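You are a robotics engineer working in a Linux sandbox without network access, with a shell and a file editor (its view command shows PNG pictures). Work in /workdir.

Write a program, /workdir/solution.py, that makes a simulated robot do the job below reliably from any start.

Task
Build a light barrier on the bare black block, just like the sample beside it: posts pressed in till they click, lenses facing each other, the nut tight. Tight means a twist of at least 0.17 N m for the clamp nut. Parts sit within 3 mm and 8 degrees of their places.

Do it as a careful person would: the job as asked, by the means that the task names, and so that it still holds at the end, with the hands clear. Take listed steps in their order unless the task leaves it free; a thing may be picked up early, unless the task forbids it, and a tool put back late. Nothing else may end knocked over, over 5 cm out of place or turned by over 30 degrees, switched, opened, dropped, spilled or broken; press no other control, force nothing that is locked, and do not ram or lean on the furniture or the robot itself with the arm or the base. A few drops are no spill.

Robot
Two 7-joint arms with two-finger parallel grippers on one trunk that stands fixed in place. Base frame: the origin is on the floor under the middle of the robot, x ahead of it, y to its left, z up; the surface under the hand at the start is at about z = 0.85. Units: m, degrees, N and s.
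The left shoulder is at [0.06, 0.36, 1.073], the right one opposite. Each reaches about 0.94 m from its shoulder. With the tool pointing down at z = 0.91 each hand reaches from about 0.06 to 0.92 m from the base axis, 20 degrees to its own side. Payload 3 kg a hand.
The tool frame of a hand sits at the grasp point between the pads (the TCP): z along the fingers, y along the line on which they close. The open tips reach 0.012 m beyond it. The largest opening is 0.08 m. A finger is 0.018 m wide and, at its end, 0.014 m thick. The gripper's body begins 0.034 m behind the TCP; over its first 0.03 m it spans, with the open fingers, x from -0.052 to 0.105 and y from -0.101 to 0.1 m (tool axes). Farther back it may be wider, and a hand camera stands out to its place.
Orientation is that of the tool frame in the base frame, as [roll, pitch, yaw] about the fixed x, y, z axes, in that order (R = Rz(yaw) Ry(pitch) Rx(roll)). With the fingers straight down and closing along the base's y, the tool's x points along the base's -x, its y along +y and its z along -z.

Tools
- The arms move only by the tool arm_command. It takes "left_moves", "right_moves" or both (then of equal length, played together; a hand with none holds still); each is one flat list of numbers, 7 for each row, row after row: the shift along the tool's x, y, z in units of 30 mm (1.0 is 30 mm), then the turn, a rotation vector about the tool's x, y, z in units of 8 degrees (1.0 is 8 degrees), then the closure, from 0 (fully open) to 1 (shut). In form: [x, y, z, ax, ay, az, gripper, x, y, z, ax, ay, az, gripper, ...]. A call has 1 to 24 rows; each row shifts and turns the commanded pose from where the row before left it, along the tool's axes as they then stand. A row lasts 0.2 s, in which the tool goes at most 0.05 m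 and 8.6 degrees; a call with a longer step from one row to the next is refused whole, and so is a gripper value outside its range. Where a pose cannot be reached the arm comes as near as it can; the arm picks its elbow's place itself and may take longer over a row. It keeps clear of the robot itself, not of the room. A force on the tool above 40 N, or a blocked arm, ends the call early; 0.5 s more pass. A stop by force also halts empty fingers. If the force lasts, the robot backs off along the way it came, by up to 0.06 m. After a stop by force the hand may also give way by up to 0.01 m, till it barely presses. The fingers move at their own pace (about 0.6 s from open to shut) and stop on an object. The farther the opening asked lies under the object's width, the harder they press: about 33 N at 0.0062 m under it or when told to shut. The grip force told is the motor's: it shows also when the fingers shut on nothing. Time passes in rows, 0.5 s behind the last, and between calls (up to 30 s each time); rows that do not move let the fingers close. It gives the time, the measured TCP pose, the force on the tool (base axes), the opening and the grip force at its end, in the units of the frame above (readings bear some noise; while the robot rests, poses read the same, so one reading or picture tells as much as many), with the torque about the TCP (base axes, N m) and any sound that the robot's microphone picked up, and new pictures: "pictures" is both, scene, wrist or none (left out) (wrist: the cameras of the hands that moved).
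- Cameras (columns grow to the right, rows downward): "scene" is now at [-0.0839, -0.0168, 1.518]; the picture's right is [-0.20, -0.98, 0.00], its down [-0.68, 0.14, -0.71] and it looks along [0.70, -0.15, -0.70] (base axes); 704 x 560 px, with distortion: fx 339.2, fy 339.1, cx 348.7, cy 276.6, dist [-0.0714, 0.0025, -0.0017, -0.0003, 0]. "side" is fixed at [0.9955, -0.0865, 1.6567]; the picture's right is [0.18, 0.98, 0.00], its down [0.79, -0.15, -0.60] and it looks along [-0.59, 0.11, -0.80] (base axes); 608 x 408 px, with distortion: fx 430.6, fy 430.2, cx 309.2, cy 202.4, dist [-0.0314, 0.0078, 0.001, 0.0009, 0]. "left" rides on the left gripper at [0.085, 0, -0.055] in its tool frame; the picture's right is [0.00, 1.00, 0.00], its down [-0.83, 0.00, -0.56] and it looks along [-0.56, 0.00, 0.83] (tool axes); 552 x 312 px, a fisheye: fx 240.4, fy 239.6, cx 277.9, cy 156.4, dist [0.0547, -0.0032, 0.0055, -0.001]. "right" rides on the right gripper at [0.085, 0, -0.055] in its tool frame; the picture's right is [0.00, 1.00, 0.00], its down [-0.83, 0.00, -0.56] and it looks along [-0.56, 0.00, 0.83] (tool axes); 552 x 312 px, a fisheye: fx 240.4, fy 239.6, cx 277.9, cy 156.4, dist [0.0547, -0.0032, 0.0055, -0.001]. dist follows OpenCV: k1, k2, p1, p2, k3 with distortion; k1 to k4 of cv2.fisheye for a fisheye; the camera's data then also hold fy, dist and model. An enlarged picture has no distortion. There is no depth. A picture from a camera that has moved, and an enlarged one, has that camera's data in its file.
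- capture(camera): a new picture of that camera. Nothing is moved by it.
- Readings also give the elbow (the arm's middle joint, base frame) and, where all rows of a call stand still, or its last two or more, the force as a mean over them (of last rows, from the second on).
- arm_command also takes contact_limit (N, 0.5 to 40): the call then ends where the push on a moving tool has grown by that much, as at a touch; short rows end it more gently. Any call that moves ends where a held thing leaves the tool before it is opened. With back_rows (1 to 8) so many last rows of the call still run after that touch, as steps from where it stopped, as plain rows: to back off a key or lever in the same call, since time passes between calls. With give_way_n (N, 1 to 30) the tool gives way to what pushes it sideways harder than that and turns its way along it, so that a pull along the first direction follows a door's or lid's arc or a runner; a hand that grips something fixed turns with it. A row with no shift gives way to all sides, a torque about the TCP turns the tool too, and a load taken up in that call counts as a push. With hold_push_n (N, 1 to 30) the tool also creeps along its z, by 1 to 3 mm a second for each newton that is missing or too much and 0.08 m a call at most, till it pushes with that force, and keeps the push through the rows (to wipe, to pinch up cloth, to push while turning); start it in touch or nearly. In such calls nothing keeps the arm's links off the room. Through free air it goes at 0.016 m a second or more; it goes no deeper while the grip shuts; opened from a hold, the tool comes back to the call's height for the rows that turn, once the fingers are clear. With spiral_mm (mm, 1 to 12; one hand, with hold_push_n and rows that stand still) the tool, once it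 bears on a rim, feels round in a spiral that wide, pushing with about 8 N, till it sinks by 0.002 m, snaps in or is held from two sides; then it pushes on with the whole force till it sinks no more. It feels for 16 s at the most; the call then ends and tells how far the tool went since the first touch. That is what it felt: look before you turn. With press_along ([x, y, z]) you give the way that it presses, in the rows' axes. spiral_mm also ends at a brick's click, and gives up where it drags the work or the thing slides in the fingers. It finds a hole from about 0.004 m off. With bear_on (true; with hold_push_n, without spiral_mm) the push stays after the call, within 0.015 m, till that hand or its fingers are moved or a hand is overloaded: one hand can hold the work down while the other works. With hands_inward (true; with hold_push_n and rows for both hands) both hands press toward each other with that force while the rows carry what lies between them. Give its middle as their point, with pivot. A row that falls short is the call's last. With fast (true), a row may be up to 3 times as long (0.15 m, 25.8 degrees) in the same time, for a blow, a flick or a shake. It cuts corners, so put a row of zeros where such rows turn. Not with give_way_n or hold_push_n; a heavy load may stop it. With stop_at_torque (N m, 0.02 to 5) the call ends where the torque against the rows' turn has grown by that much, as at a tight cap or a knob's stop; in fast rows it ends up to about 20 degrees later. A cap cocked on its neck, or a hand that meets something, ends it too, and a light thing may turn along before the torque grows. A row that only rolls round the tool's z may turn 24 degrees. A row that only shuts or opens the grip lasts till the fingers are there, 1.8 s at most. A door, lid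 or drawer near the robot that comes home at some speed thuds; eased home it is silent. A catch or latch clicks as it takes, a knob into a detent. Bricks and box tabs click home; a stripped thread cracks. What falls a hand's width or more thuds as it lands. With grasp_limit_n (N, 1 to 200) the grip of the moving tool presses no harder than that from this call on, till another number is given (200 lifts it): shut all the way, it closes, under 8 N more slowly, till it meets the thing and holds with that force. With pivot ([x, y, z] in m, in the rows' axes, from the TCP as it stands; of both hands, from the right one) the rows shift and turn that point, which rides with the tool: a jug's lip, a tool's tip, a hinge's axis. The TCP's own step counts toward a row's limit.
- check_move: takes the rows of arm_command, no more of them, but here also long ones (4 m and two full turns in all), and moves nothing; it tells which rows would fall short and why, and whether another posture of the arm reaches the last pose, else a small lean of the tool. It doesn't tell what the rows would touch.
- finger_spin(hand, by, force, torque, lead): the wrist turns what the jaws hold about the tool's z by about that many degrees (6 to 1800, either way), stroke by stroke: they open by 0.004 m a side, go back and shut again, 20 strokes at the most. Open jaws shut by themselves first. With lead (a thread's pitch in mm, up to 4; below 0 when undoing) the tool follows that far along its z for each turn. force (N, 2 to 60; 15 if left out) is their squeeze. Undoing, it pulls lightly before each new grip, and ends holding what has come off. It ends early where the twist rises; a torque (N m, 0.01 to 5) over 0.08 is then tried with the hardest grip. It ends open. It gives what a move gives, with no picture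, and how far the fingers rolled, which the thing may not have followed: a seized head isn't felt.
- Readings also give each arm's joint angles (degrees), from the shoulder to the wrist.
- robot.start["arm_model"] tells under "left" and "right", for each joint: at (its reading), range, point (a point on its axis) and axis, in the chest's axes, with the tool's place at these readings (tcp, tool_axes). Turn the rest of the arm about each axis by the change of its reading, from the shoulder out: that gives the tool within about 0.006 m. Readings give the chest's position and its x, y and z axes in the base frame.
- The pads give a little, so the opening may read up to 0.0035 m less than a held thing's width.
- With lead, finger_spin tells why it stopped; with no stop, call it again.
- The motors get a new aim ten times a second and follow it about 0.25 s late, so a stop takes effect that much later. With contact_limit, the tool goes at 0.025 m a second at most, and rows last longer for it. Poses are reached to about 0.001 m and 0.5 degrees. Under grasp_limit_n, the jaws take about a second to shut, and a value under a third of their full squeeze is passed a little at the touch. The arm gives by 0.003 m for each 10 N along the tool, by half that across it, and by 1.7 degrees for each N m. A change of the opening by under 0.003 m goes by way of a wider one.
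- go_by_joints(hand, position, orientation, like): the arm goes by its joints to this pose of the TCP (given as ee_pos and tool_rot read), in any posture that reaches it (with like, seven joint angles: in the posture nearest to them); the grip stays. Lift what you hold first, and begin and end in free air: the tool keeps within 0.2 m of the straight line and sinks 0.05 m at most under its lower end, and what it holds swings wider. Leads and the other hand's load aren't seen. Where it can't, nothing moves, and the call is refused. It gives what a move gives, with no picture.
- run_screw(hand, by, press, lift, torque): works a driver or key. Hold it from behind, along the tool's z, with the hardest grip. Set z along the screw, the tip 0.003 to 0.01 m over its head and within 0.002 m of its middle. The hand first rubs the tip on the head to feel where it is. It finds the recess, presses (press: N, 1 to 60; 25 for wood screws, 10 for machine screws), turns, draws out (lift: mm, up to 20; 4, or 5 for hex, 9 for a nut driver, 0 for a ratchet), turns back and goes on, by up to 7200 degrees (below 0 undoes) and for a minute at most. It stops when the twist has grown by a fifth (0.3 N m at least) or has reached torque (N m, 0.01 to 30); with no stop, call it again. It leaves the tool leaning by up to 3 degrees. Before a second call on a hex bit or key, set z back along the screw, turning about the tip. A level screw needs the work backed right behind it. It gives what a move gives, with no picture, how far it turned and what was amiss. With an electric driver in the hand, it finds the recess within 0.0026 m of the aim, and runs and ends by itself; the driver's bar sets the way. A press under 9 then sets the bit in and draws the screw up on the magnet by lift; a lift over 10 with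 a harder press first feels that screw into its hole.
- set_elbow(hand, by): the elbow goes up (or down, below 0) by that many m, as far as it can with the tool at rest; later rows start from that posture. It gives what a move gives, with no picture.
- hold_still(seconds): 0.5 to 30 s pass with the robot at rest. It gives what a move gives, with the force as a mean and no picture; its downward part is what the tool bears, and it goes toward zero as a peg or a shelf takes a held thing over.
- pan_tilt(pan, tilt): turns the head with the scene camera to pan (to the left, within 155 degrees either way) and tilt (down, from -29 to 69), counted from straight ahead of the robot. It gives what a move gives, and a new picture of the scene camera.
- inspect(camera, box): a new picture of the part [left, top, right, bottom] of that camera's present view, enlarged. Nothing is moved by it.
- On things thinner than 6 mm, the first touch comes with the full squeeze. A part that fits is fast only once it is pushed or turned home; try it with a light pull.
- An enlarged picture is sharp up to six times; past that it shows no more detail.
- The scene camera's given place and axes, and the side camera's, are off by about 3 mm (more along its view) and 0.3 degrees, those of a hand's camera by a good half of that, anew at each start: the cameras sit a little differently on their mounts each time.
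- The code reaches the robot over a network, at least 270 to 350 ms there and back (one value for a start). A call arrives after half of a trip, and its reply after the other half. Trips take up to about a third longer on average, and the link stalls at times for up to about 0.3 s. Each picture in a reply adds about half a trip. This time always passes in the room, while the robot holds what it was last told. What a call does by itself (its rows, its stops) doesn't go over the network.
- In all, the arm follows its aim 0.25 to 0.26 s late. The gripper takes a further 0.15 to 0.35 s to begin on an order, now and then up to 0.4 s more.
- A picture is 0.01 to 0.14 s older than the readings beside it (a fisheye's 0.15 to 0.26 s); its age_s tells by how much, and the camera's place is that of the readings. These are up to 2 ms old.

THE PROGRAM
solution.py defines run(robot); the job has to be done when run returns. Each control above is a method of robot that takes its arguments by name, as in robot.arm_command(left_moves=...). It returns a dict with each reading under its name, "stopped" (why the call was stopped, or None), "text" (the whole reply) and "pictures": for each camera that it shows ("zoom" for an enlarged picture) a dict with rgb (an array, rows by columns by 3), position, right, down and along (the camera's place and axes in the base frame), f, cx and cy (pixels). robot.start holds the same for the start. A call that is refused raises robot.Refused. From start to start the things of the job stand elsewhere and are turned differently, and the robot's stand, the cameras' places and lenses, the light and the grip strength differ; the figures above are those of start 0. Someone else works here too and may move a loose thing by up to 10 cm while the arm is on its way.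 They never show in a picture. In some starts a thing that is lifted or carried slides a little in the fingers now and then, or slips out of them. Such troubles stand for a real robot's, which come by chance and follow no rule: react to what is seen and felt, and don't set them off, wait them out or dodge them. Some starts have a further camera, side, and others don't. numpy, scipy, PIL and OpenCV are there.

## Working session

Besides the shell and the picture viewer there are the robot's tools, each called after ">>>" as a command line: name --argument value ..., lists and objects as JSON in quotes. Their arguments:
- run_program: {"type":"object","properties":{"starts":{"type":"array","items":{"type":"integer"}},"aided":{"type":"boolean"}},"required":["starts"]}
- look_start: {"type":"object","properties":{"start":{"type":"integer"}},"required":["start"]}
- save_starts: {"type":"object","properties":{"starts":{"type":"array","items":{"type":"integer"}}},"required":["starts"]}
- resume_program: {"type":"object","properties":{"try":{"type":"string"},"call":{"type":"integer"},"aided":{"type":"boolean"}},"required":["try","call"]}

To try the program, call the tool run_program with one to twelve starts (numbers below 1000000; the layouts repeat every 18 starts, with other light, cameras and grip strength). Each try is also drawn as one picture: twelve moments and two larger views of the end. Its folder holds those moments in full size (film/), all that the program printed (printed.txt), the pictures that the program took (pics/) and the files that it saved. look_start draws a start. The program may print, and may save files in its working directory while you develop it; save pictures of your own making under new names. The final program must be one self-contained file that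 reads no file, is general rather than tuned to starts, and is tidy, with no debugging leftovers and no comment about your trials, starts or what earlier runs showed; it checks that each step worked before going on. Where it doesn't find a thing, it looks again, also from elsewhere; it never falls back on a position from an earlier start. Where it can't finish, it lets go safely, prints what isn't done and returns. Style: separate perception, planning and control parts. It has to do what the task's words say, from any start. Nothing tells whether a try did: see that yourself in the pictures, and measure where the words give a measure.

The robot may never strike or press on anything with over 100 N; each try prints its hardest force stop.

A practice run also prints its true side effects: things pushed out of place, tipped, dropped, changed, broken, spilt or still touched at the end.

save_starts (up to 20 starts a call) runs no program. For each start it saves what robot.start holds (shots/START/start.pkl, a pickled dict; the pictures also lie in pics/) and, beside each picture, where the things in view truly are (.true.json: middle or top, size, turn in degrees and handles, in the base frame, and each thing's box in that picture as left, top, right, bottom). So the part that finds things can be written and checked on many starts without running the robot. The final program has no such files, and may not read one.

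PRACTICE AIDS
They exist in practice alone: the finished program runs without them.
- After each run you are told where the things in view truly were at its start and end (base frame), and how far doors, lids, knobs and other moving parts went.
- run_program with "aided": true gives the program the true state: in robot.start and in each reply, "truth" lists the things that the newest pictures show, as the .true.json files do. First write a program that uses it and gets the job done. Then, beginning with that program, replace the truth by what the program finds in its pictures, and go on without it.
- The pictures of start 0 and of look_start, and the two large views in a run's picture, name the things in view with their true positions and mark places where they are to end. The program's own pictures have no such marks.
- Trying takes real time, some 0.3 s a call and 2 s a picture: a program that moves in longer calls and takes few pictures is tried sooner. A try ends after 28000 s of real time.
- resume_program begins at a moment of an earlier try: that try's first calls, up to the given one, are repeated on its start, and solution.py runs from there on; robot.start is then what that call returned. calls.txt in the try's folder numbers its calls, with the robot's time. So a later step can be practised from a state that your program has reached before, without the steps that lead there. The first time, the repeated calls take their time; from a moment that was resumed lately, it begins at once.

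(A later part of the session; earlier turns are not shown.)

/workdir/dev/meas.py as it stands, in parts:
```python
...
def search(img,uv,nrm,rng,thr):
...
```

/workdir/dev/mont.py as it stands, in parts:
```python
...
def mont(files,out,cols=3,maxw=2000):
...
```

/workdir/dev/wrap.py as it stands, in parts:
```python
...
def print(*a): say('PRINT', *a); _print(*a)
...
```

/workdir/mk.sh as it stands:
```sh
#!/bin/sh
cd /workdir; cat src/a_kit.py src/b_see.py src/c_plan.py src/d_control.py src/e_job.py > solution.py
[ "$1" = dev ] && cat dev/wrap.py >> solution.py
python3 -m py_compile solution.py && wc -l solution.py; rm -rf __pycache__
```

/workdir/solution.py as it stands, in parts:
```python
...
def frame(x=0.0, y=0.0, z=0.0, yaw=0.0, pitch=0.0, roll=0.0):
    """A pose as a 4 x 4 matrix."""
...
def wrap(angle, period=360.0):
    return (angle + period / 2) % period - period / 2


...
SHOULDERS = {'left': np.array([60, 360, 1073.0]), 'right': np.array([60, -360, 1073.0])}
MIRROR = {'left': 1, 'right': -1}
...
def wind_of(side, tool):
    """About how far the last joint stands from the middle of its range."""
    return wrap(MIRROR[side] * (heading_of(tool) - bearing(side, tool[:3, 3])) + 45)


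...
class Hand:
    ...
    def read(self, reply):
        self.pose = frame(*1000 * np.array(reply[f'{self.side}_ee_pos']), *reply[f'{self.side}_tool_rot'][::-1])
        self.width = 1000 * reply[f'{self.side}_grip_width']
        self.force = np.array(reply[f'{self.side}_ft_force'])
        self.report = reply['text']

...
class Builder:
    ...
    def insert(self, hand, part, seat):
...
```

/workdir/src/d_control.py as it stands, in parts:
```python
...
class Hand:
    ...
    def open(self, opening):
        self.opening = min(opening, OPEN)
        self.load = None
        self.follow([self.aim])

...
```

```bash
cd /workdir; cut -c1-170 runs/016_start3/log.txt; echo; tail -26 runs/016_start6/log.txt | cut -c1-170
```

```text
   7.1 #4 survey yellow[ 561.1 -150.7] green[395.2  30. ] brass[516.4 -15.5] red[ 732.9 -113.9] blue[ 666.8 -198.7]
   7.1 #5 fit_block [-1.2 -1.4 -1.3] 0.54 n83 err [-1.2 -1.4  0. ] -0.3
  22.9 #11 fit_camera_mount [-0.5 -0.4 -0.5 -0.3 -0.6  0.1] 0.96
  22.9 #11 fit_block [-0.4 -0.9 -0.8] 0.96 n445 err [0.6 0.1 0. ] 0.2
  30.6 #14 fit_part red [ 1.3  1.3 -3. ] 0.88 err [-274.7  362.8   80. ] 37.0
  30.6 #14 fit_part blue [-1.4 -1.1 -1.8] 0.73 err [-166.2  383.7   80. ] 86.2
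  30.6 #14 examine_sample [0.1 0.4 0. ] 0.4
  34.0 #16 fit_holder 0.82 n146 err [1.  0.3 0. ] 0.5
  34.0 #16 take_stock shift [1.8 1.5 0. ] bare 380
  37.3 #18 fit_part yellow [-0.6 -0.9 -1.1] 0.81 err [ 0.1 -0.3  0. ] -0.1
  37.3 #18 plan_step amplifier left cost 0.4 lean 0 turn 180 at [ 0.  0. 20.] 
  39.6 #20 fit_part yellow [-0.5  0.2  0.4] 1.00 err [-0.3 -0.1  0. ] 0.3
  42.2 #22 fit_part yellow [-0.1  0.4  0.1] 0.92 err [-0.4  0.2  0. ] 0.4
  49.2 #29 check_load w26.3 [ 0.2 -0.1 -0.6 -0.2 -0.6  0. ] 0.97 true-off [-0.1  0.3  0. ] -0.6
  51.1 #31 check_load w26.3 [ 0.2 -0.4 -0.2 -0.2 -0.6  0. ] 0.89 true-off [ 0.1  0.4 -0. ] -0.5
  51.1 #31 pick done
  54.9 #33 fit_block [-0.3 -0.3  0. ] 0.92 n97 err [ 0.3 -0.2  0. ] 0.3
  54.9 #34 check_load w26.3 [ 0.7  0.2  2.  -0.   0.5 -0. ] 0.79 true-off [-0.3 -0.8  2.3] 0.3 tilt 1
  63.0 #41 check_load w26.3 [ 0.8 -0.2  2.  -0.1  0.3  0. ] 0.78 true-off [ 0.4 -0.5  2.6] 0.3 tilt 1
  70.7 #42     {'hold_push_n': 6, 'spiral_mm': 2} stopped in row 5 (left hand): it sank and bears again, or is held from two sides; the commanded pose is now the measured
  70.7 #42 press (6, 2) snap False z 30.3 F [-0.2  0.9  1.5]
  71.9 #44 fit_block [0.2 0.  0. ] 0.94 n102 err [ 0.5 -0.2  0. ] 0.3
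  71.9 #45 check_load w26.3 [ 0.6 -0.4  2.  -0.1  0.4  0.1] 0.82 true-off [0.4 0.4 3. ] 0.1
  79.9 #51 settle left [ 0.5  0.7 -0.7] 0.3
  79.9 #52 check_load w26.3 [ 0.7 -0.   2.2 -0.   0.4 -0. ] 0.81 true-off [ 0.2 -0.6  2.8] 0.1 tilt 1
  98.3 #53 press (6, 2) snap False z 30.4 F [ 5.1 -3.3  5.3]
  99.5 #55 fit_block [-0.1  0.1  0. ] 0.92 n89 err [ 0.4 -0.1  0. ] 0.3
  99.5 #56 check_load w26.3 [ 0.8 -0.3  1.9 -0.1  0.2  0. ] 0.77 true-off [ 0.3 -0.2  2.9] -0.4 tilt 1
 102.5 #57     {'contact_limit': 8} stopped in row 4 (left hand): the force on the tool changed by as much as was asked; the commanded pose now lies on the row's line, as
 103.8 #58 TROUBLE insert the amplifier does not go into its seat
 103.8 #58 PRINT Trying again: the amplifier does not go into its seat.
 103.8 #58 PRINT Not finished: holding.

  65.2 #33     {'contact_limit': 8} stopped in row 5 (left hand): the force on the tool changed by as much as was asked; the commanded pose now lies on the row's line, as
  68.0 #35 set_down done
  74.9 #38 fit_part yellow [ 1.1  0.3 -0.4] 0.98 err [-4.7 -8.2  0. ] 179.6
  74.9 #38 plan_step amplifier left cost 10.4 lean -35 turn -0 at [15.  0. 23.] 
  82.8 #40 fit_part yellow [ 0.1 -0.4  0.4] 0.97 err [-0.  -0.8  0. ] -0.0
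  85.1 #42 fit_part yellow [-0.1  0.   0. ] 0.98 err [-0.2 -0.8  0. ] -0.0
  88.0 #45 check_load w26.0 [ 0.3  0.4  0.4 -0.  -2.  -0.1] 0.93 true-off [ 0.  -0.9  0. ] -0.0
  89.7 #47 check_load w26.0 [-0.1  0.2  0.2 -0.   0.3 -0. ] 0.83 true-off [0.4 0.  0.2] -0.0
  89.7 #47 pick done
  94.2 #49 fit_block [ 0.1  0.1 -0.1] 0.87 n48 err [-0.2  0.2  0. ] -0.5
  94.2 #50 check_load w25.7 [-5.   0.1  6.6 -0.1 -3.1  0. ] 0.32 true-off [-2.5  3.9 18.6] 0.4 tilt 34
  96.8 #51     {'contact_limit': 8} stopped in row 4 (left hand): the force on the tool changed by as much as was asked; the commanded pose now lies on the row's line, as
  97.9 #53 fit_block [-0.   0.2  0. ] 0.88 n46 err [-0.3  0.4  0. ] -0.4
  97.9 #54 check_load w25.8 [-4.3  0.5  9.3 -0.  -1.6 -0.1] 0.73 true-off [-1.1  0.5 14.3] 0.4 tilt 20
 105.5 #60 settle left [ 0.5 -0.8  0.5] 0.4
 105.5 #61 check_load w25.8 [-1.1  0.1  7.1  0.  -2.8 -0. ] 0.85 true-off [ 1.4 -2.1  7.9] 0.5 tilt 4
 111.7 #62     {'hold_push_n': 6, 'spiral_mm': 2} stopped in row 5 (left hand): it sank and bears again, or is held from two sides; the commanded pose is now the measured
 111.7 #62 press (6, 2) snap False z 34.6 F [ 0.4 -0.3  1.2]
 112.9 #64 fit_block [-0.2  0.1 -0.2] 0.89 n49 err [ 0.5 -0.5  0. ] 0.4
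 112.9 #65 check_load w25.8 [ 1.5  0.2  4.4  0.1  2.2 -0.2] 0.82 true-off [ 2.  -3.4  2.9] 0.6 tilt 10
 120.5 #72 check_load w25.8 [ 1.3  0.5  5.   0.2  2.4 -0.3] 0.64 true-off [ 2.3 -3.4  2.7] 0.5 tilt 8
 126.0 #73     {'hold_push_n': 6, 'spiral_mm': 2} stopped in row 5 (left hand): it sank and bears again, or is held from two sides; the commanded pose is now the measured
 126.0 #73 press (6, 2) snap False z 33.9 F [1.6 0.7 0.3]
 127.2 #74 TROUBLE insert the amplifier does not go into its seat
 127.2 #74 PRINT Trying again: the amplifier does not go into its seat.
 127.2 #74 PRINT Not finished: holding.
```

```bash
cd /workdir && for s in 1 2 4 5 7 8; do echo "== $s"; grep -E "check_load|TROUBLE|leaves|left the" runs/016_start$s/log.txt | awk '{$1="";print}' | sed 's/check_load //; s/true-off/T/' | cut -c1-120 | grep -E "TROUBLE|leaves|left the|tilt|[^0-9.]([2-9]|[1-9][0-9])\.[0-9 ].*\] -?[0-9.]+$" | head -14; done
```

```text
== 1
 #29 w26.1 [ 0.4 0.1 -0.2 0.1 0. -0. ] 0.85 T [-0.6 0.3 0. ] -0.4
 #31 w26.1 [ 0.4 0. -0.5 0.1 0.1 -0. ] 0.82 T [-0.4 0.4 -0.4] -0.4
 #34 w26.1 [ 0.5 -0.1 -0.3 -0.1 -0.3 0. ] 0.70 T [-0.3 -0.1 -0.2] -0.9
 #41 w26.1 [ 0.7 0.2 -0.7 0.1 -0.4 -0.1] 0.72 T [0.4 0. 0.2] -0.3
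 #56 TROUBLE pick the clamp strap is not where it was
 #72 w17.5 [ 0.2 0.1 0. 0. 0.4 -0. ] 1.00 T [-0.3 1. -0.5] 0.4
 #74 w17.5 [-0.1 -0.3 0.3 -0. 0.3 0.1] 1.00 T [-0.9 0.1 0.1] 0.3
 #77 w17.5 [ 0.1 0.3 0.3 0.3 0.2 -0.1] 1.00 T [ 0.1 -1. 0. ] 0.7
 #80 w17.5 [-0.1 0.5 0.1 -0.1 0.1 -0.1] 1.00 T [ 0. -0.7 -0.3] 0.3
 #94 w23.4 [-1.4 0.3 0. -0. 0.6 -0.1] 0.59 T [ 0.4 0.1 -0.5] 1.0
 #96 w23.4 [-1.9 0.6 -0.2 -0. 0.6 -0.1] 0.59 T [ 0.1 -0. -0.9] 1.0
 #99 w23.4 [-1.8 0.8 -0.1 0. 2.4 -0.2] 0.55 T [ 0.3 -0.9 -0.7] 0.7
 #106 w23.4 [-2.3 0.4 0.3 -0. 1.6 -0.1] 0.62 T [ 0.5 -0.4 -0.4] 0.7
 #213 w15.5 T [-0.1 0.5 -0.5] -0.1
== 2
 #29 w25.9 [ 0.6 -0.2 -0.4 -0. -0.2 -0. ] 0.88 T [0.3 0.2 0. ] 0.1
 #31 w25.9 [ 0.5 -0.2 -0.3 0. -0.3 -0. ] 0.85 T [0.1 0.2 0. ] 0.1
 #32 {} stopped in row 12 (left hand): the held thing left the tool; the commanded pose is now the measured one []
 #32 TROUBLE insert the left hand did not get to where it should
 #51 w26.2 [ 1. -0.2 -0.5 -0.1 -0.3 -0. ] 0.86 T [-0.1 0.2 0. ] 0.1
 #53 w26.2 [ 0.5 -0.3 -0.4 -0.2 -0.3 -0. ] 0.83 T [-0.3 -0. 0. ] -0.0
 #56 w26.3 [ 1.4 -0.1 0.2 0. -3.9 0.1] 0.79 T [-0. -0. 1.7] -0.5 tilt 3
 #63 w26.3 [ 1. 0.1 -0.1 0.2 -3.8 0. ] 0.83 T [-0.3 0.6 1.3] -0.6 tilt 3
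 #67 w26.3 [ 1.3 0. 0.2 0. -3.9 0. ] 0.83 T [-0.4 0.2 1.9] 0.2 tilt 3
 #71 w26.3 [ 1.1 -0.2 0.4 -0.1 -4. 0.1] 0.75 T [-0.2 0.4 2.1] -0.0 tilt 4
 #76 w26.3 [ 1.2 -0.2 0.1 -0. -3.7 0.1] 0.83 T [0.5 0.1 1.7] -0.7 tilt 4
 #85 TROUBLE pick the fingers met something on their way to the clamp strap
 #95 w17.5 [ 0.4 -0.3 -0.3 -0.1 0.1 0. ] 1.00 T [ 0.2 -0.6 -0.5] -0.3
 #97 w17.5 [ 0.3 -0.2 0.1 -0. -0.3 0. ] 1.00 T [-0.6 0.1 -0.4] -0.3
== 4
 #36 w48.4 [ 0.6 0. -0.1 0. -1. -0. ] 1.00 T [ 0.4 0.2 -0. ] 0.2
 #38 w48.4 [ 0.7 0.1 0.4 -0.1 -1.3 0. ] 0.90 T [ 0.3 0.1 -0. ] 0.2
 #40 w48.4 [ 0.9 0.2 -0.5 0. -1.2 -0. ] 0.99 T [ 0.6 0.3 -0.1] -0.2
 #56 w26.5 [ 0.6 -0. -0.2 -0. -0.2 0. ] 0.94 T [-0.8 0.1 -0. ] -0.3
 #58 w26.5 [ 1.2 -0.1 -0.3 -0. -0.2 0. ] 0.84 T [-1. 0.4 -0.4] -0.3
 #61 w26.5 [ 1.1 0. -0.1 -0.1 -0.2 0. ] 0.83 T [-0.2 0.6 0.1] -0.1
 #68 w26.5 [ 1.1 -0. -0.1 -0. -0.3 -0. ] 0.83 T [-0.2 1.1 0.1] -0.0
 #76 TROUBLE pick the clamp strap is not where it was
 #96 w17.0 [-0. 0. -0. -0.1 0.4 0.1] 0.95 T [-0.2 0.1 -0.5] -0.5
 #98 w17.0 [-0.1 0. 0.3 -0.1 0.5 0. ] 0.96 T [-0.4 -0. 0.5] -0.5
== 5
 #25 w26.2 [ 0.4 0.4 -0.2 0.1 -0.5 -0. ] 0.88 T [-0.2 0.1 -0. ] 0.2
 #27 w26.2 [ 0.5 0.5 -0.3 0.2 -0.5 -0. ] 0.81 T [-0. -0.1 0.5] 0.2
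 #30 w26.2 [ 0.7 0.1 -0.6 0.1 -0.5 0. ] 0.70 T [ 0.1 -0. 0.2] 0.4
 #35 w26.2 [ 0.4 0.3 -0.5 0.1 -0.5 -0. ] 0.72 T [0.1 0.3 0.5] 0.3
 #55 w17.5 [ 0.5 -0.1 -0.5 -0. 0.3 0. ] 1.00 T [ 1.2 0.4 -0.5] 0.4
 #57 w17.5 [ 0.6 -0.1 -0.4 -0. -0.1 0. ] 1.00 T [0.4 0.3 0.2] 0.4
 #60 w17.5 [-0.2 0. -0.1 -0.1 -0. -0. ] 1.00 T [ 0.5 0.2 -0.3] -0.6
 #67 w17.5 [ 0.3 -0.3 -0.2 -0. -0. 0. ] 1.00 T [ 0.2 -1.2 -0.2] -0.5
 #84 w23.1 [-1.9 -0.4 0.6 -0. 2.8 0.1] 0.65 T [-0.5 0.7 -0.5] -3.0
 #86 w23.1 [-2. -0.2 0.8 -0. 2.5 0.1] 0.67 T [-0.5 0.6 -0.3] -3.0
 #89 w23.1 [-0.4 -0.1 1.1 0. 1. 0. ] 0.58 T [-1.2 1.1 0.9] -2.4
 #92 w23.1 [-2. 0. 1. 0. 3.5 -0. ] 0.76 T [-0.8 1.7 0.3] -2.4
 #208 w15.4 T [-0.2 0. -0.5] -1.2
 #210 w15.4 T [-0.5 -0.3 0.1] -1.2
== 7
 #36 w26.1 [ 0.4 0. -0.4 0. -0.2 0. ] 1.00 T [ 0.5 -0. -0. ] 0.3
 #38 w26.1 [ 0.3 0.3 -0.1 0.1 -0.2 -0. ] 0.89 T [ 0.2 0.3 -0.1] 0.3
 #41 w26.1 [ 0.8 -0.2 -0.2 -0.1 -0.1 0. ] 0.83 T [-0.1 0.3 0.1] 0.2
 #44 w26.1 [ 0.6 -0.3 -0.4 -0.1 -0. 0. ] 0.80 T [-0.2 0. 0.5] -0.3
 #66 w17.8 [ 0.1 0.1 -0.2 -0. 0.3 -0. ] 1.00 T [ 0.5 0. -0.5] -0.0
 #68 w17.8 [ 0.1 0.2 -0.3 -0.1 0. -0. ] 1.00 T [ 0.5 -0.6 -0.1] -0.1
 #71 w17.8 [ 0.4 -0.4 -1.4 -0.5 0.1 0. ] 1.00 T [-0.6 0.4 -0.8] -0.7
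 #75 w17.8 [ 0.5 -0.5 -0.5 -0.2 0. 0.1] 1.00 T [-0.9 0.7 -0.4] -0.3
 #89 w22.6 [-1.8 0.2 0.8 0. 2.9 -0. ] 0.76 T [ 0.9 0.9 -0.5] 3.0
 #91 w22.6 [-1.9 -0.2 0.9 -0. 3.2 0. ] 0.76 T [1. 1.5 0.2] 2.0
 #94 w22.6 [-2.2 0.2 0.9 0. 3. -0.1] 0.70 T [ 1.4 -0.3 -0.3] 1.9
 #101 w22.6 [-2.1 0.1 0.8 0. 2.6 -0. ] 0.68 T [ 1.2 -0.8 0.3] 2.0
 #210 w15.6 T [ 0.7 -0.2 0.5] -0.2
 #212 w15.6 T [ 0.9 -0.2 0.7] -0.2
== 8
 #31 w26.3 [ 0.4 -0.1 -0.3 0. -0.7 0. ] 1.00 T [0.4 0.5 0. ] 0.4
 #33 w26.3 [ 0.2 -0.3 -0. -0. -0.5 0. ] 0.87 T [0.2 0.3 0.5] 0.4
 #35 w26.3 [ 0.7 0.2 -0.3 -0. -0.4 -0.1] 0.86 T [-0. -0.5 -0.2] 0.4
 #48 w26.3 [ 0.6 0. -0.3 0.1 -0.3 -0. ] 0.82 T [ 0.3 -0.6 0. ] 0.1
 #50 w26.3 [ 0. -0. 0. -0.1 -1.3 -0. ] 0.72 T [ 0.3 0.1 -0.3] 0.1
 #53 w26.3 [ 0.4 0.1 -0.8 0.2 -0.4 -0.1] 0.75 T [-0.7 0.5 -0.6] 0.6
 #59 w26.3 [ 0.3 -0.2 -0.8 0. -0.4 0. ] 0.74 T [-0.3 0.4 0.3] 0.6
 #71 w17.4 [ 0.3 -0.2 -0.3 0.2 -0.2 0. ] 1.00 T [-0.4 -0.7 -0.5] -0.0
 #73 w17.4 [ 0.2 -0.1 -0.1 0.2 -0.2 -0. ] 1.00 T [ 0.3 -0.4 0.5] -0.0
 #76 w17.4 [-0.4 0.4 -0. 0.3 -0.1 -0.1] 1.00 T [-0.9 -0.4 0. ] -0.1
 #80 w17.4 [ 0.2 0.1 0.1 0.1 -0.2 -0. ] 1.00 T [-0.2 -0.1 0.2] -0.2
 #97 w22.7 [-1.5 -0.2 0.6 0. 0.6 0. ] 0.64 T [-0.1 -0.1 -0.5] 1.0
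 #99 w22.7 [-1.9 -0.3 0.5 0. 1.9 0.1] 0.58 T [ 0.2 0.3 -0. ] 1.1
 #102 w22.7 [-3.3 0. 0.7 0. 2.8 -0. ] 0.62 T [ 0.2 -0.4 -0.5] 1.1
```

```bash
cd /workdir && cat > dev/ev.py <<'E'
import sys,re,glob,numpy as np
for f in sum((sorted(glob.glob(f'runs/{a}*/log.txt'),key=lambda p:int(re.search(r'start(\d+)',p)[1])) for a in sys.argv[1:]),[]):
    out=[]; part=''; last=0
    for l in open(f):
        m=re.match(r'\s*([\d.]+) #(\d+) (.*)',l)
        if not m: continue
        n,l=m[2],m[3]
        if l.startswith('plan_step'):
            w=l.split(); i=w.index('cost'); part=w[i-2][:3] if w[i-2]!='head' else w[1][:3]; last=0
            out.append(f'|{part}{w[i-1][0].upper()}'+(f' l{w[i+3]}' if w[i+3] not in('0','-0') else '')+(' rel' if 'RELAY' in l else ''))
        elif l.startswith('check_load') and 'true-off [' in l:
            v=np.array(l.split('true-off [')[1].split(']')[0].split(),float); t=int((re.search(r'tilt (\d+)',l) or [0,0])[1])
            if abs(np.linalg.norm(v)+t/2-last)>1.8: out.append(f'#{n} off({np.hypot(*v[:2]):.1f},{v[2]:.1f},t{t})'); last=np.linalg.norm(v)+t/2
        elif 'left the tool' in l: out.append(f'#{n} DROP')
        elif l.startswith('TROUBLE'): out.append(f'#{n} <{l[8:70]}>')
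        elif l.startswith('press'): out.append('p'+('S' if 'True' in l else '')+re.search(r'z ([-\d.]+)',l)[1])
        elif 'Traceback' in l: out.append('CRASH')
        elif l.startswith('PRINT') and 'again' not in l: out.append(l[6:60])
    print(f.split('/')[1],' '.join(out))
E
python3 dev/ev.py 016; grep -A9 "left the tool" runs/016_start2/log.txt | cut -c1-150; grep -E "roll|fit_part brass|settle" runs/016_start5/log.txt | sed -n 4,40p | cut -c1-150
```

```text
016_start1 |ampL p28.0 |strR #56 <pick the clamp strap is not where it was> |strR p45.9 |nutR p60.3 |posR pS28.0 |posR pS28.0 |senR p80.3 |recR rel |recR p80.0 The light barrier is built.
016_start2 |ampL #32 DROP #32 <insert the left hand did not get to where it should> |ampL #56 off(0.0,1.7,t3) p30.4 p30.0 |strL #85 <pick the fingers met something on their way to the clamp strap> |strL #98 DROP #98 <insert the left hand did not get to where it should> |strR #121 off(0.3,-0.5,t180) p45.8 |nutR p60.9 |posR #259 off(1.8,-0.1,t0) pS28.4 |posR pS27.8 |senR p80.3 |recR l15 #329 off(1.0,-1.6,t0) p80.1 The light barrier is built.
016_start3 |ampL #34 off(0.9,2.3,t1) p30.3 p30.4 #58 <insert the amplifier does not go into its seat> Not finished: holding.
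016_start4 |ampR rel |ampR p28.2 |strR #76 <pick the clamp strap is not where it was> |strR l-35 CRASH
016_start5 |ampL p27.8 |strR p45.9 |nutR #89 off(1.6,0.9,t0) p61.1 |posL pS28.2 |posL pS28.0 |senL p80.2 |recL p80.0 The light barrier is built.
016_start6 |ampL l15 rel #32 off(1.3,6.4,t2) |ampL l-35 #50 off(4.6,18.6,t34) #54 off(1.2,14.3,t20) #61 off(2.5,7.9,t4) p34.6 p33.9 #74 <insert the amplifier does not go into its seat> Not finished: holding.
016_start7 |ampR p28.3 |strR p45.8 |nutR #91 off(1.8,0.2,t0) p60.9 |posL pS28.2 |posR l15 pS28.1 |senR l-22 rel CRASH
016_start8 |ampL rel |ampL p27.9 |strL p46.0 |nutL p60.8 |posL pS27.8 |posL pS28.1 |senR rel #270 off(3.0,-2.0,t2) |senL #284 <pick the sender head is not where it was> |senL #311 off(2.0,-0.7,t0) p80.0 |recL rel |recL p80.1 The light barrier is built.
  59.3 #32     {} stopped in row 12 (left hand): the held thing left the tool; the commanded pose is now the measured one []
  59.3 #32 TROUBLE insert the left hand did not get to where it should
  59.3 #32 PRINT Trying again: the left hand did not get to where it should.
  72.0 #41 survey green[471.9 -40.9] brass[544.6  28.3] red[407.6 -26.9] blue[442.8  81.6] yellow[320.4  90.7]
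  75.8 #43 fit_part yellow [ 0.4 -0.5 -0.2] 0.92 err [-8.5  0.9  0. ] 179.8
  75.8 #43 plan_step amplifier left cost 2.0 lean 0 turn -0 at [ 8.  0. 20.] 
  80.8 #45 fit_part yellow [-0.5  0.   0.1] 0.92 err [0.1 0.9 0. ] -0.0
  83.4 #47 fit_part yellow [-0.1  0.1  0.1] 0.89 err [-0.1  1.   0. ] 0.1
  87.3 #51 check_load w26.2 [ 1.  -0.2 -0.5 -0.1 -0.3 -0. ] 0.86 true-off [-0.1  0.2  0. ] 0.1
  89.0 #53 check_load w26.2 [ 0.5 -0.3 -0.4 -0.2 -0.3 -0. ] 0.83 true-off [-0.3 -0.   0. ] -0.0
--
 184.2 #98     {} stopped in row 12 (left hand): the held thing left the tool; the commanded pose is now the measured one []
 184.2 #98 TROUBLE insert the left hand did not get to where it should
 184.2 #98 PRINT Trying again: the left hand did not get to where it should.
 192.4 #105 survey brass[544.6  28.3] red[407.6 -26.9] blue[442.8  81.6] green[594.3   6.4]
 196.7 #107 fit_part green [-0.2  0.2 -0.7] 1.00 err [-0.7 -0.5  0.5] -179.7 tilt 180
 196.7 #107 plan_step clamp strap right cost 3.8 lean 0 turn 180 at [10.   0.  13.5] 
 214.2 #114 fit_camera_mount [-1.6  1.1 -0.3 -0.1 -0.6 -0. ] 0.91
 214.2 #114 fit_block [-1.1  1.7  0.4] 0.91 n302 err [-0.1  0.2  0. ] 0.4
 219.4 #116 fit_part green [ 0.   0.2 -0.1] 1.00 err [-0.7 -0.3  0.5] 0.3 tilt 180
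 221.7 #118 fit_part green [-0.1  0.2 -0. ] 1.00 err [-0.8 -0.1  0.5] 0.2 tilt 180
 165.8 #96 fit_part brass [0.2 0.2 0.2 0.3] 1.00 err [ 0.2 -0.1  0.8] -3.2
 175.8 #103 fit_part brass [ 0.1  0.1 -0.1  3.1] 0.91 err [-0.4  0.   0.6] -3.8
 182.0 #105 roll 240 True wind 120 w22.8 F [-1.7 -0.4  0.4] nut [(0.918, 177.0)]
 191.0 #112 fit_part brass [2.  1.1 0.  3.8] 0.97 err [1.4 1.  1.3] 7.4
 198.7 #114 roll 240 True wind 120 w23.1 F [ 0.8  0.1 -1.9] nut [(0.918, -44.0)]
 203.8 #117 fit_part brass [ 0.2 -0.3 -0.   2. ] 0.94 err [-0.3 -0.4  0.5] 7.3
 211.4 #119 roll 240 True wind 120 w22.9 F [ 1.2 -0.4 -2.1] nut [(0.917, 76.0)]
 218.7 #124 fit_part brass [ 2.   1.1 -0.2  2.2] 1.00 err [1.5 1.  0.7] 7.1
 225.9 #126 roll 240 True wind 120 w23.4 F [ 0.   0.2 -2.1] nut [(0.917, -164.0)]
 235.2 #133 fit_part brass [ 2.   1.  -0.1  1.7] 1.00 err [1.5 0.9 1.2] 7.2
 241.4 #135 roll 240 True wind 121 w23.2 F [-1.1 -3.5 -0.5] nut [(0.916, -44.0)]
 246.6 #139 fit_part brass [ 2.1  1.1 -0.1  1.2] 0.97 err [1.6 1.  1.7] 7.2
 253.7 #141 roll 240 True wind 120 w23.2 F [ 0.   0.4 -1.6] nut [(0.915, 76.0)]
 258.9 #144 fit_part brass [ 2.   1.2 -0.   0.4] 1.00 err [1.5 1.1 0.9] 7.3
 265.9 #146 roll 240 True wind 120 w22.9 F [-0.3  1.3  0. ] nut [(0.915, -164.0)]
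 276.6 #153 settle left [ 0.5 -1.   0.7] 0.2
 276.6 #154 fit_part brass [ 2.1  1.  -0.3 -0.1] 1.00 err [1.5 0.9 1.4] 7.0
 282.7 #156 roll 240 True wind 120 w23.2 F [-0.3  1.6 -0.6] nut [(0.914, -44.0)]
 289.5 #161 fit_part brass [ 2.1  1.2 -0.1 -0.7] 1.00 err [1.6 1.1 1.8] 6.2
 295.5 #163 roll 240 True wind 121 w23.0 F [3.1 2.7 0. ] nut [(0.913, 77.0)]
 305.3 #170 settle left [ 0.9 -0.5  1.1] 0.3
 305.3 #171 fit_part brass [ 2.3  0.8  0.  -1.3] 1.00 err [1.8 0.8 1.2] 7.4
 309.3 #173 roll 240 False wind -99 w23.1 F [-0.9  1.1  0. ] nut [(0.913, -164.0)]
 317.7 #180 settle left [ 0.7 -0.6 -0.5] 0.5
 326.9 #182 roll 48 False wind -84 w22.5 F [ 0.5  0.8 -0.6] nut [(0.913, -164.0)]
 331.4 #185 roll 20 False wind -84 w22.6 F [1.  0.1 0.1] nut [(0.913, -164.0)]
 335.4 #188 roll 20 False wind -83 w22.5 F [0.4 1.2 0. ] nut [(0.913, -164.0)]
 339.7 #191 roll 20 False wind -82 w22.7 F [1.6 1.1 0.5] nut [(0.913, -164.0)]
 341.2 #193 fit_part brass [-1.2 -0.  -0.7 -0.4] 0.94 err [-1.7 -0.1  0.1] -2.3
 494.5 #297 settle left [0.6 0.2 0.8] 0.5
```

```bash
cd /workdir && cat > dev/rec.py <<'E'
import sys,pickle,glob,json,cv2,numpy as np
def load(run):
    """list of (name, kwargs, reply) with pictures filled in; index = call number"""
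    L=pickle.load(open(f'/workdir/runs/{run}/rec.pkl','rb')); files=sorted(glob.glob(f'/workdir/runs/{run}/pics/*.png'))
    for name,kw,r in L:
        for k,v in r['pictures'].items():
            f=next(f for f in files if f.endswith(f'_{k}.png')); files.remove(f); v['file']=f
    return L
def fill(r):
    for v in r['pictures'].values():
        if 'rgb' not in v: v['rgb']=cv2.imread(v['file'])[...,::-1].copy()
    return r
if __name__=='__main__':
    L=load(sys.argv[1])
    if sys.argv[2]=='pic':
        from mont import mont
        mont([next(iter(L[int(i)][2]['pictures'].values()))['file'] for i in sys.argv[4:]],'/workdir/pics/a.png',int(sys.argv[3]),1600)
    else:
        for i in range(int(sys.argv[2]),min(int(sys.argv[3])+1,len(L))):
            n,kw,r=L[i]; s=next((k[:-6] for k in kw if k.endswith('_moves')),None)
            if s: print(i,len(kw[s+'_moves'])//7,{k:v for k,v in kw.items() if 'moves' not in k},r['t'],r[s+'_ee_pos'],r[s+'_tool_rot'],r[s+'_ft_force'],r[s+'_grip_width'],r[s+'_joint angles'],[l[:260] for l in r['text'].split('\n') if not l.startswith(('t:','left_','right_','chest','head pan'))])
            else: print(i,n,kw)
E
python3 dev/rec.py 016_start4 96 99; python3 dev/rec.py 016_start7 249 251;  python3 dev/rec.py 016_start2 32 32; grep -E "plan_step" runs/016_start{4,7}/log.txt | tail -12 | cut -c1-130; python3 dev/rec.py 016_start2 pic 4 84 95 118 121; python3 -c "
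import pickle,numpy as np
m=pickle.load(open('/workdir/shots/0/start.pkl','rb'))['arm_model']['left']
print(m)"
```

```text
96 inspect {'camera': 'right', 'box': [189, 112, 366, 289]}
97 2 {} 150.7 [0.7399, -0.1577, 0.8906] [179.8, -35.2, 132.5] [0.2, -0.3, -0.9] 0.017 [6.3, 54.8, 4.2, 61.4, 25.6, 85.0, 49.8] ["right joints allow a turn about the tool's z of: [70.0, -280.0]"]
98 inspect {'camera': 'right', 'box': [189, 112, 366, 289]}
99 24 {} 153.5 [0.7203, -0.1299, 0.9266] [179.6, -34.9, 159.6] [0.2, -0.7, -0.2] 0.017 [10.9, 67.7, 6.2, 31.6, 14.7, 109.3, 36.6] ['right hand out of reach, approached as far as the arm can: row 6 (row 6: the arm is stretched; short by 0.004 m and 3.0 degrees)', "right joints allow a turn about the tool's z of: [80.0, -250.0]"]
249 13 {} 413.9 [0.7701, -0.0777, 0.9357] [-179.8, 0.1, 156.5] [-0.2, 0.3, -0.2] 0.0236 [30.5, 49.4, -14.0, 64.8, 11.2, 67.2, 40.4] ["right joints allow a turn about the tool's z of: [90.0, -270.0]"]
250 inspect {'camera': 'right', 'box': [295, 155, 425, 286]}
251 24 {} 420.2 [0.7901, -0.0717, 0.9257] [-179.9, -5.3, -150.9] [-0.6, -0.1, -0.1] 0.0344 [23.2, 69.3, -5.0, 28.2, 3.9, 87.9, -8.2] ['right hand out of reach, approached as far as the arm can: row 7 (row 7: the arm is stretched; short by 0.002 m and 3.0 degrees)', "right joints allow a turn about the tool's z of: [130.0, -200.0]"]
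32 24 {} 59.3 [0.355, 0.0927, 0.9277] [-179.9, 0.2, 12.3] [-0.5, -0.2, -0.4] 0.0003 [-61.1, 52.3, 100.0, 150.2, -61.2, 62.4, -82.4] ["left joints allow a turn about the tool's z of: [130.0, -230.0]", 'stopped in row 12 (left hand): the held thing left the tool; the commanded pose is now the measured one']
runs/016_start4/log.txt:  51.9 #25 plan_step amplifier right cost 6.3 lean 0 turn 90 at [-4.5  0.  20. ] RELAY
runs/016_start4/log.txt:  77.4 #45 plan_step amplifier right cost 1.2 lean 0 turn 180 at [ 0.  0. 23.] 
runs/016_start4/log.txt: 114.8 #74 plan_step clamp strap right cost 3.7 lean 0 turn 180 at [-20.    0.   13.5] 
runs/016_start4/log.txt: 133.5 #85 plan_step clamp strap right cost 10.4 lean -35 turn 180 at [-20.    0.   16.5] 
runs/016_start7/log.txt:  53.3 #25 plan_step amplifier right cost 1.4 lean 0 turn 180 at [ 0.  0. 20.] 
runs/016_start7/log.txt: 101.8 #55 plan_step clamp strap right cost 1.2 lean 0 turn 180 at [ 0.   0.  13.5] 
runs/016_start7/log.txt: 139.7 #81 plan_step clamp nut right cost 1.4 lean 0 turn 30 at [ 0.  0. 15.] 
runs/016_start7/log.txt: 335.8 #200 plan_step post left cost 2.1 lean 0 turn -0 at [ 0.  0. 44.] 
runs/016_start7/log.txt: 381.6 #227 plan_step post right cost 4.0 lean 15 turn 90 at [ 0.   0.  45.9] 
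runs/016_start7/log.txt: 413.9 #250 plan_step sender head right cost 13.6 lean -22 turn -35 at [ 0.   0.  18.5] RELAY
{'at': [5.1, 1.93, 4.31, 100.34, -0.15, 77.74, 9.46], 'range': [[-164.0, 164.0], [-99.0, 99.0], [-164.0, 164.0], [6.0, 174.0], [-164.0, 164.0], [-33.0, 179.0], [-209.0, 119.0]], 'point': [[0.06, 0.36, 0.0], [0.06, 0.36, 0.0], [0.0706, 0.3591, 0.3158], [0.1519, 0.3456, 0.3131], [0.5394, 0.2814, 0.3121], [0.5394, 0.2814, 0.3121], [0.6262, 0.267, 0.2051]], 'axis': [[0.0, 0.0, -1.0], [0.0888, 0.996, 0.0], [-0.0335, 0.003, -0.9994], [0.1633, 0.9866, -0.0025], [-0.964, 0.1601, 0.2124], [0.1639, 0.9865, 0.0], [0.0001, 0.0, 1.0]], 'slides': [False, False, False, False, False, False, False], 'tcp': [0.6262, 0.267, 0.1051], 'tool_axes': [[-1.0, -0.0005, 0.0001], [-0.0005, 1.0, 0.0], [-0.0001, 0.0, -1.0]]}
```

View /workdir/pics/a.png

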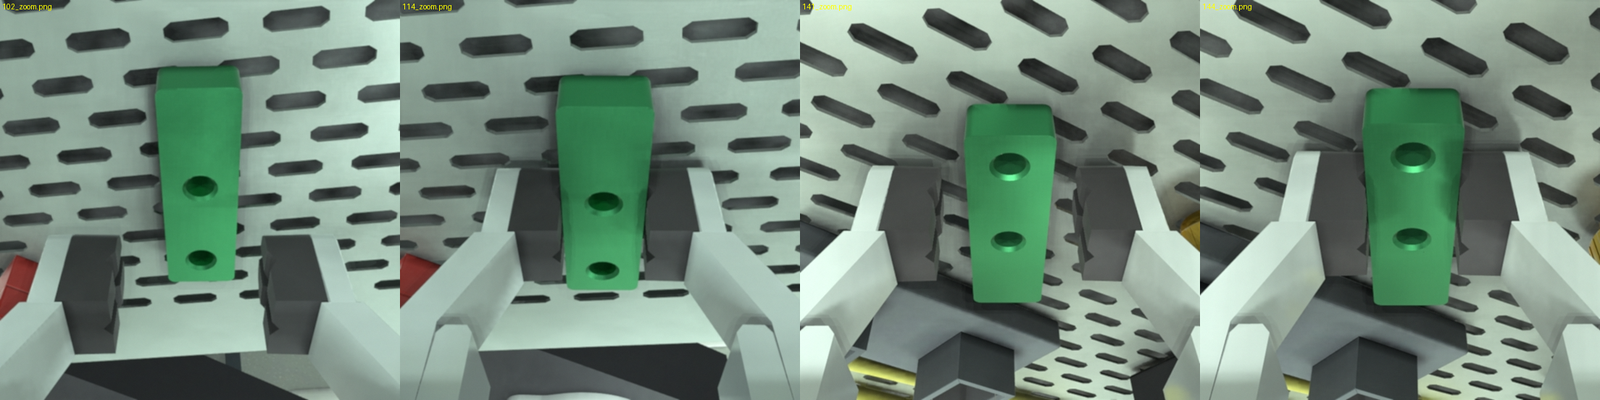

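```bash
cd /workdir
cat > dev/t6.py <<'E'
import sys; sys.path.insert(0,'dev')
from rec import *
exec(''.join(open(f'src/{f}.py').read() for f in ('a_kit','b_see','c_plan')))
rows=[]
for s in range(1,9):
    for n,kw,r in load(f'016_start{s}'):
        side=next((k[:-6] for k in kw if k.endswith('_moves')),None)
        if not side: continue
        T=frame(*1000*np.array(r[side+'_ee_pos']),*r[side+'_tool_rot'][::-1]); q=r[side+'_joint angles']
        axis=T[:3,2]; reach=T[:3,3]-207*axis-SHOULDERS[side]; o=reach-(reach@axis)*axis; o/=norm(o)
        act=np.sqrt(326.6**2+392.8**2+2*326.6*392.8*np.cos(np.radians(q[3]-26.8)))
        a=[l for l in r['text'].split('\n') if 'allow a turn' in l and l.startswith(side)]
        rows.append((s,norm(reach-88*o),act,wind_of(side,T),q[6],q[2],q[4],q[5],q[1],r[side+'_elbow'][2]*1e3,r[side+'_elbow'][1]*1e3*MIRROR[side],'out of reach' in r['text'],side=='left'))
R=np.array(rows); np.set_printoptions(precision=0,suppress=True,linewidth=150)
print(R[R[:,1]>690][::6]); print(R.min(0),R.max(0)); print(R[R[:,11]>0])
for l in (0,1): S=R[R[:,12]==l]; d=S[:,4]-S[:,3]*(1 if l else -1); print(l,np.percentile(d,[0,5,50,95,100]),S[:,4].min(),S[:,4].max())
print(pickle.load(open('/workdir/shots/0/start.pkl','rb'))['arm_model']['right']['range'])
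E
python3 dev/t6.py
```

```text
[[   1.  693.  695.  -78. -114.   26.  -22.   73.   55. 1196.  249.    0.    0.]
 [   6.  699.  700.   17.  -19.   12.  -22.  104.   57. 1179.  216.    0.    1.]
 [   6.  711.  712.   18.  -20.   10.  -22.  109.   63. 1147.  207.    0.    1.]
 [   6.  699.  700.   17.  -20.   11.  -22.  103.   57. 1180.  218.    0.    1.]
 [   7.  693.  695.  -53.  -90.   24.  -20.   72.   55. 1191.  219.    0.    0.]
 [   7.  694.  694.   97.   53.    0.   -0.   71.   52. 1207.  191.    0.    0.]
 [   7.  691.  691.   98.   53.    0.   -0.   68.   52. 1200.  190.    0.    0.]
 [   7.  692.  693.   66.   27.   18.  -16.   68.   57. 1182.  203.    0.    1.]]
[   1.  240.  256. -132. -158.  -26.  -75.   18.  -52. 1108.  157.    0.    0.] [   8.  719.  719.  142.  109.  143.   44.  111.   69. 1397.  593.    1.    1.]
[[   4.  718.  719.   85.   37.    6.   15.  109.   68. 1117.  293.    1.    0.]
 [   7.  719.  719.   37.   -8.   -5.    4.   88.   69. 1108.  242.    1.    0.]]
0 [-269. -267. -110.  198.  249.] -148.7 108.9
1 [-76. -60. -35.  -6.   5.] -157.5 92.8
[[-164.0, 164.0], [-99.0, 99.0], [-164.0, 164.0], [6.0, 174.0], [-164.0, 164.0], [-33.0, 179.0], [-209.0, 119.0]]
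```

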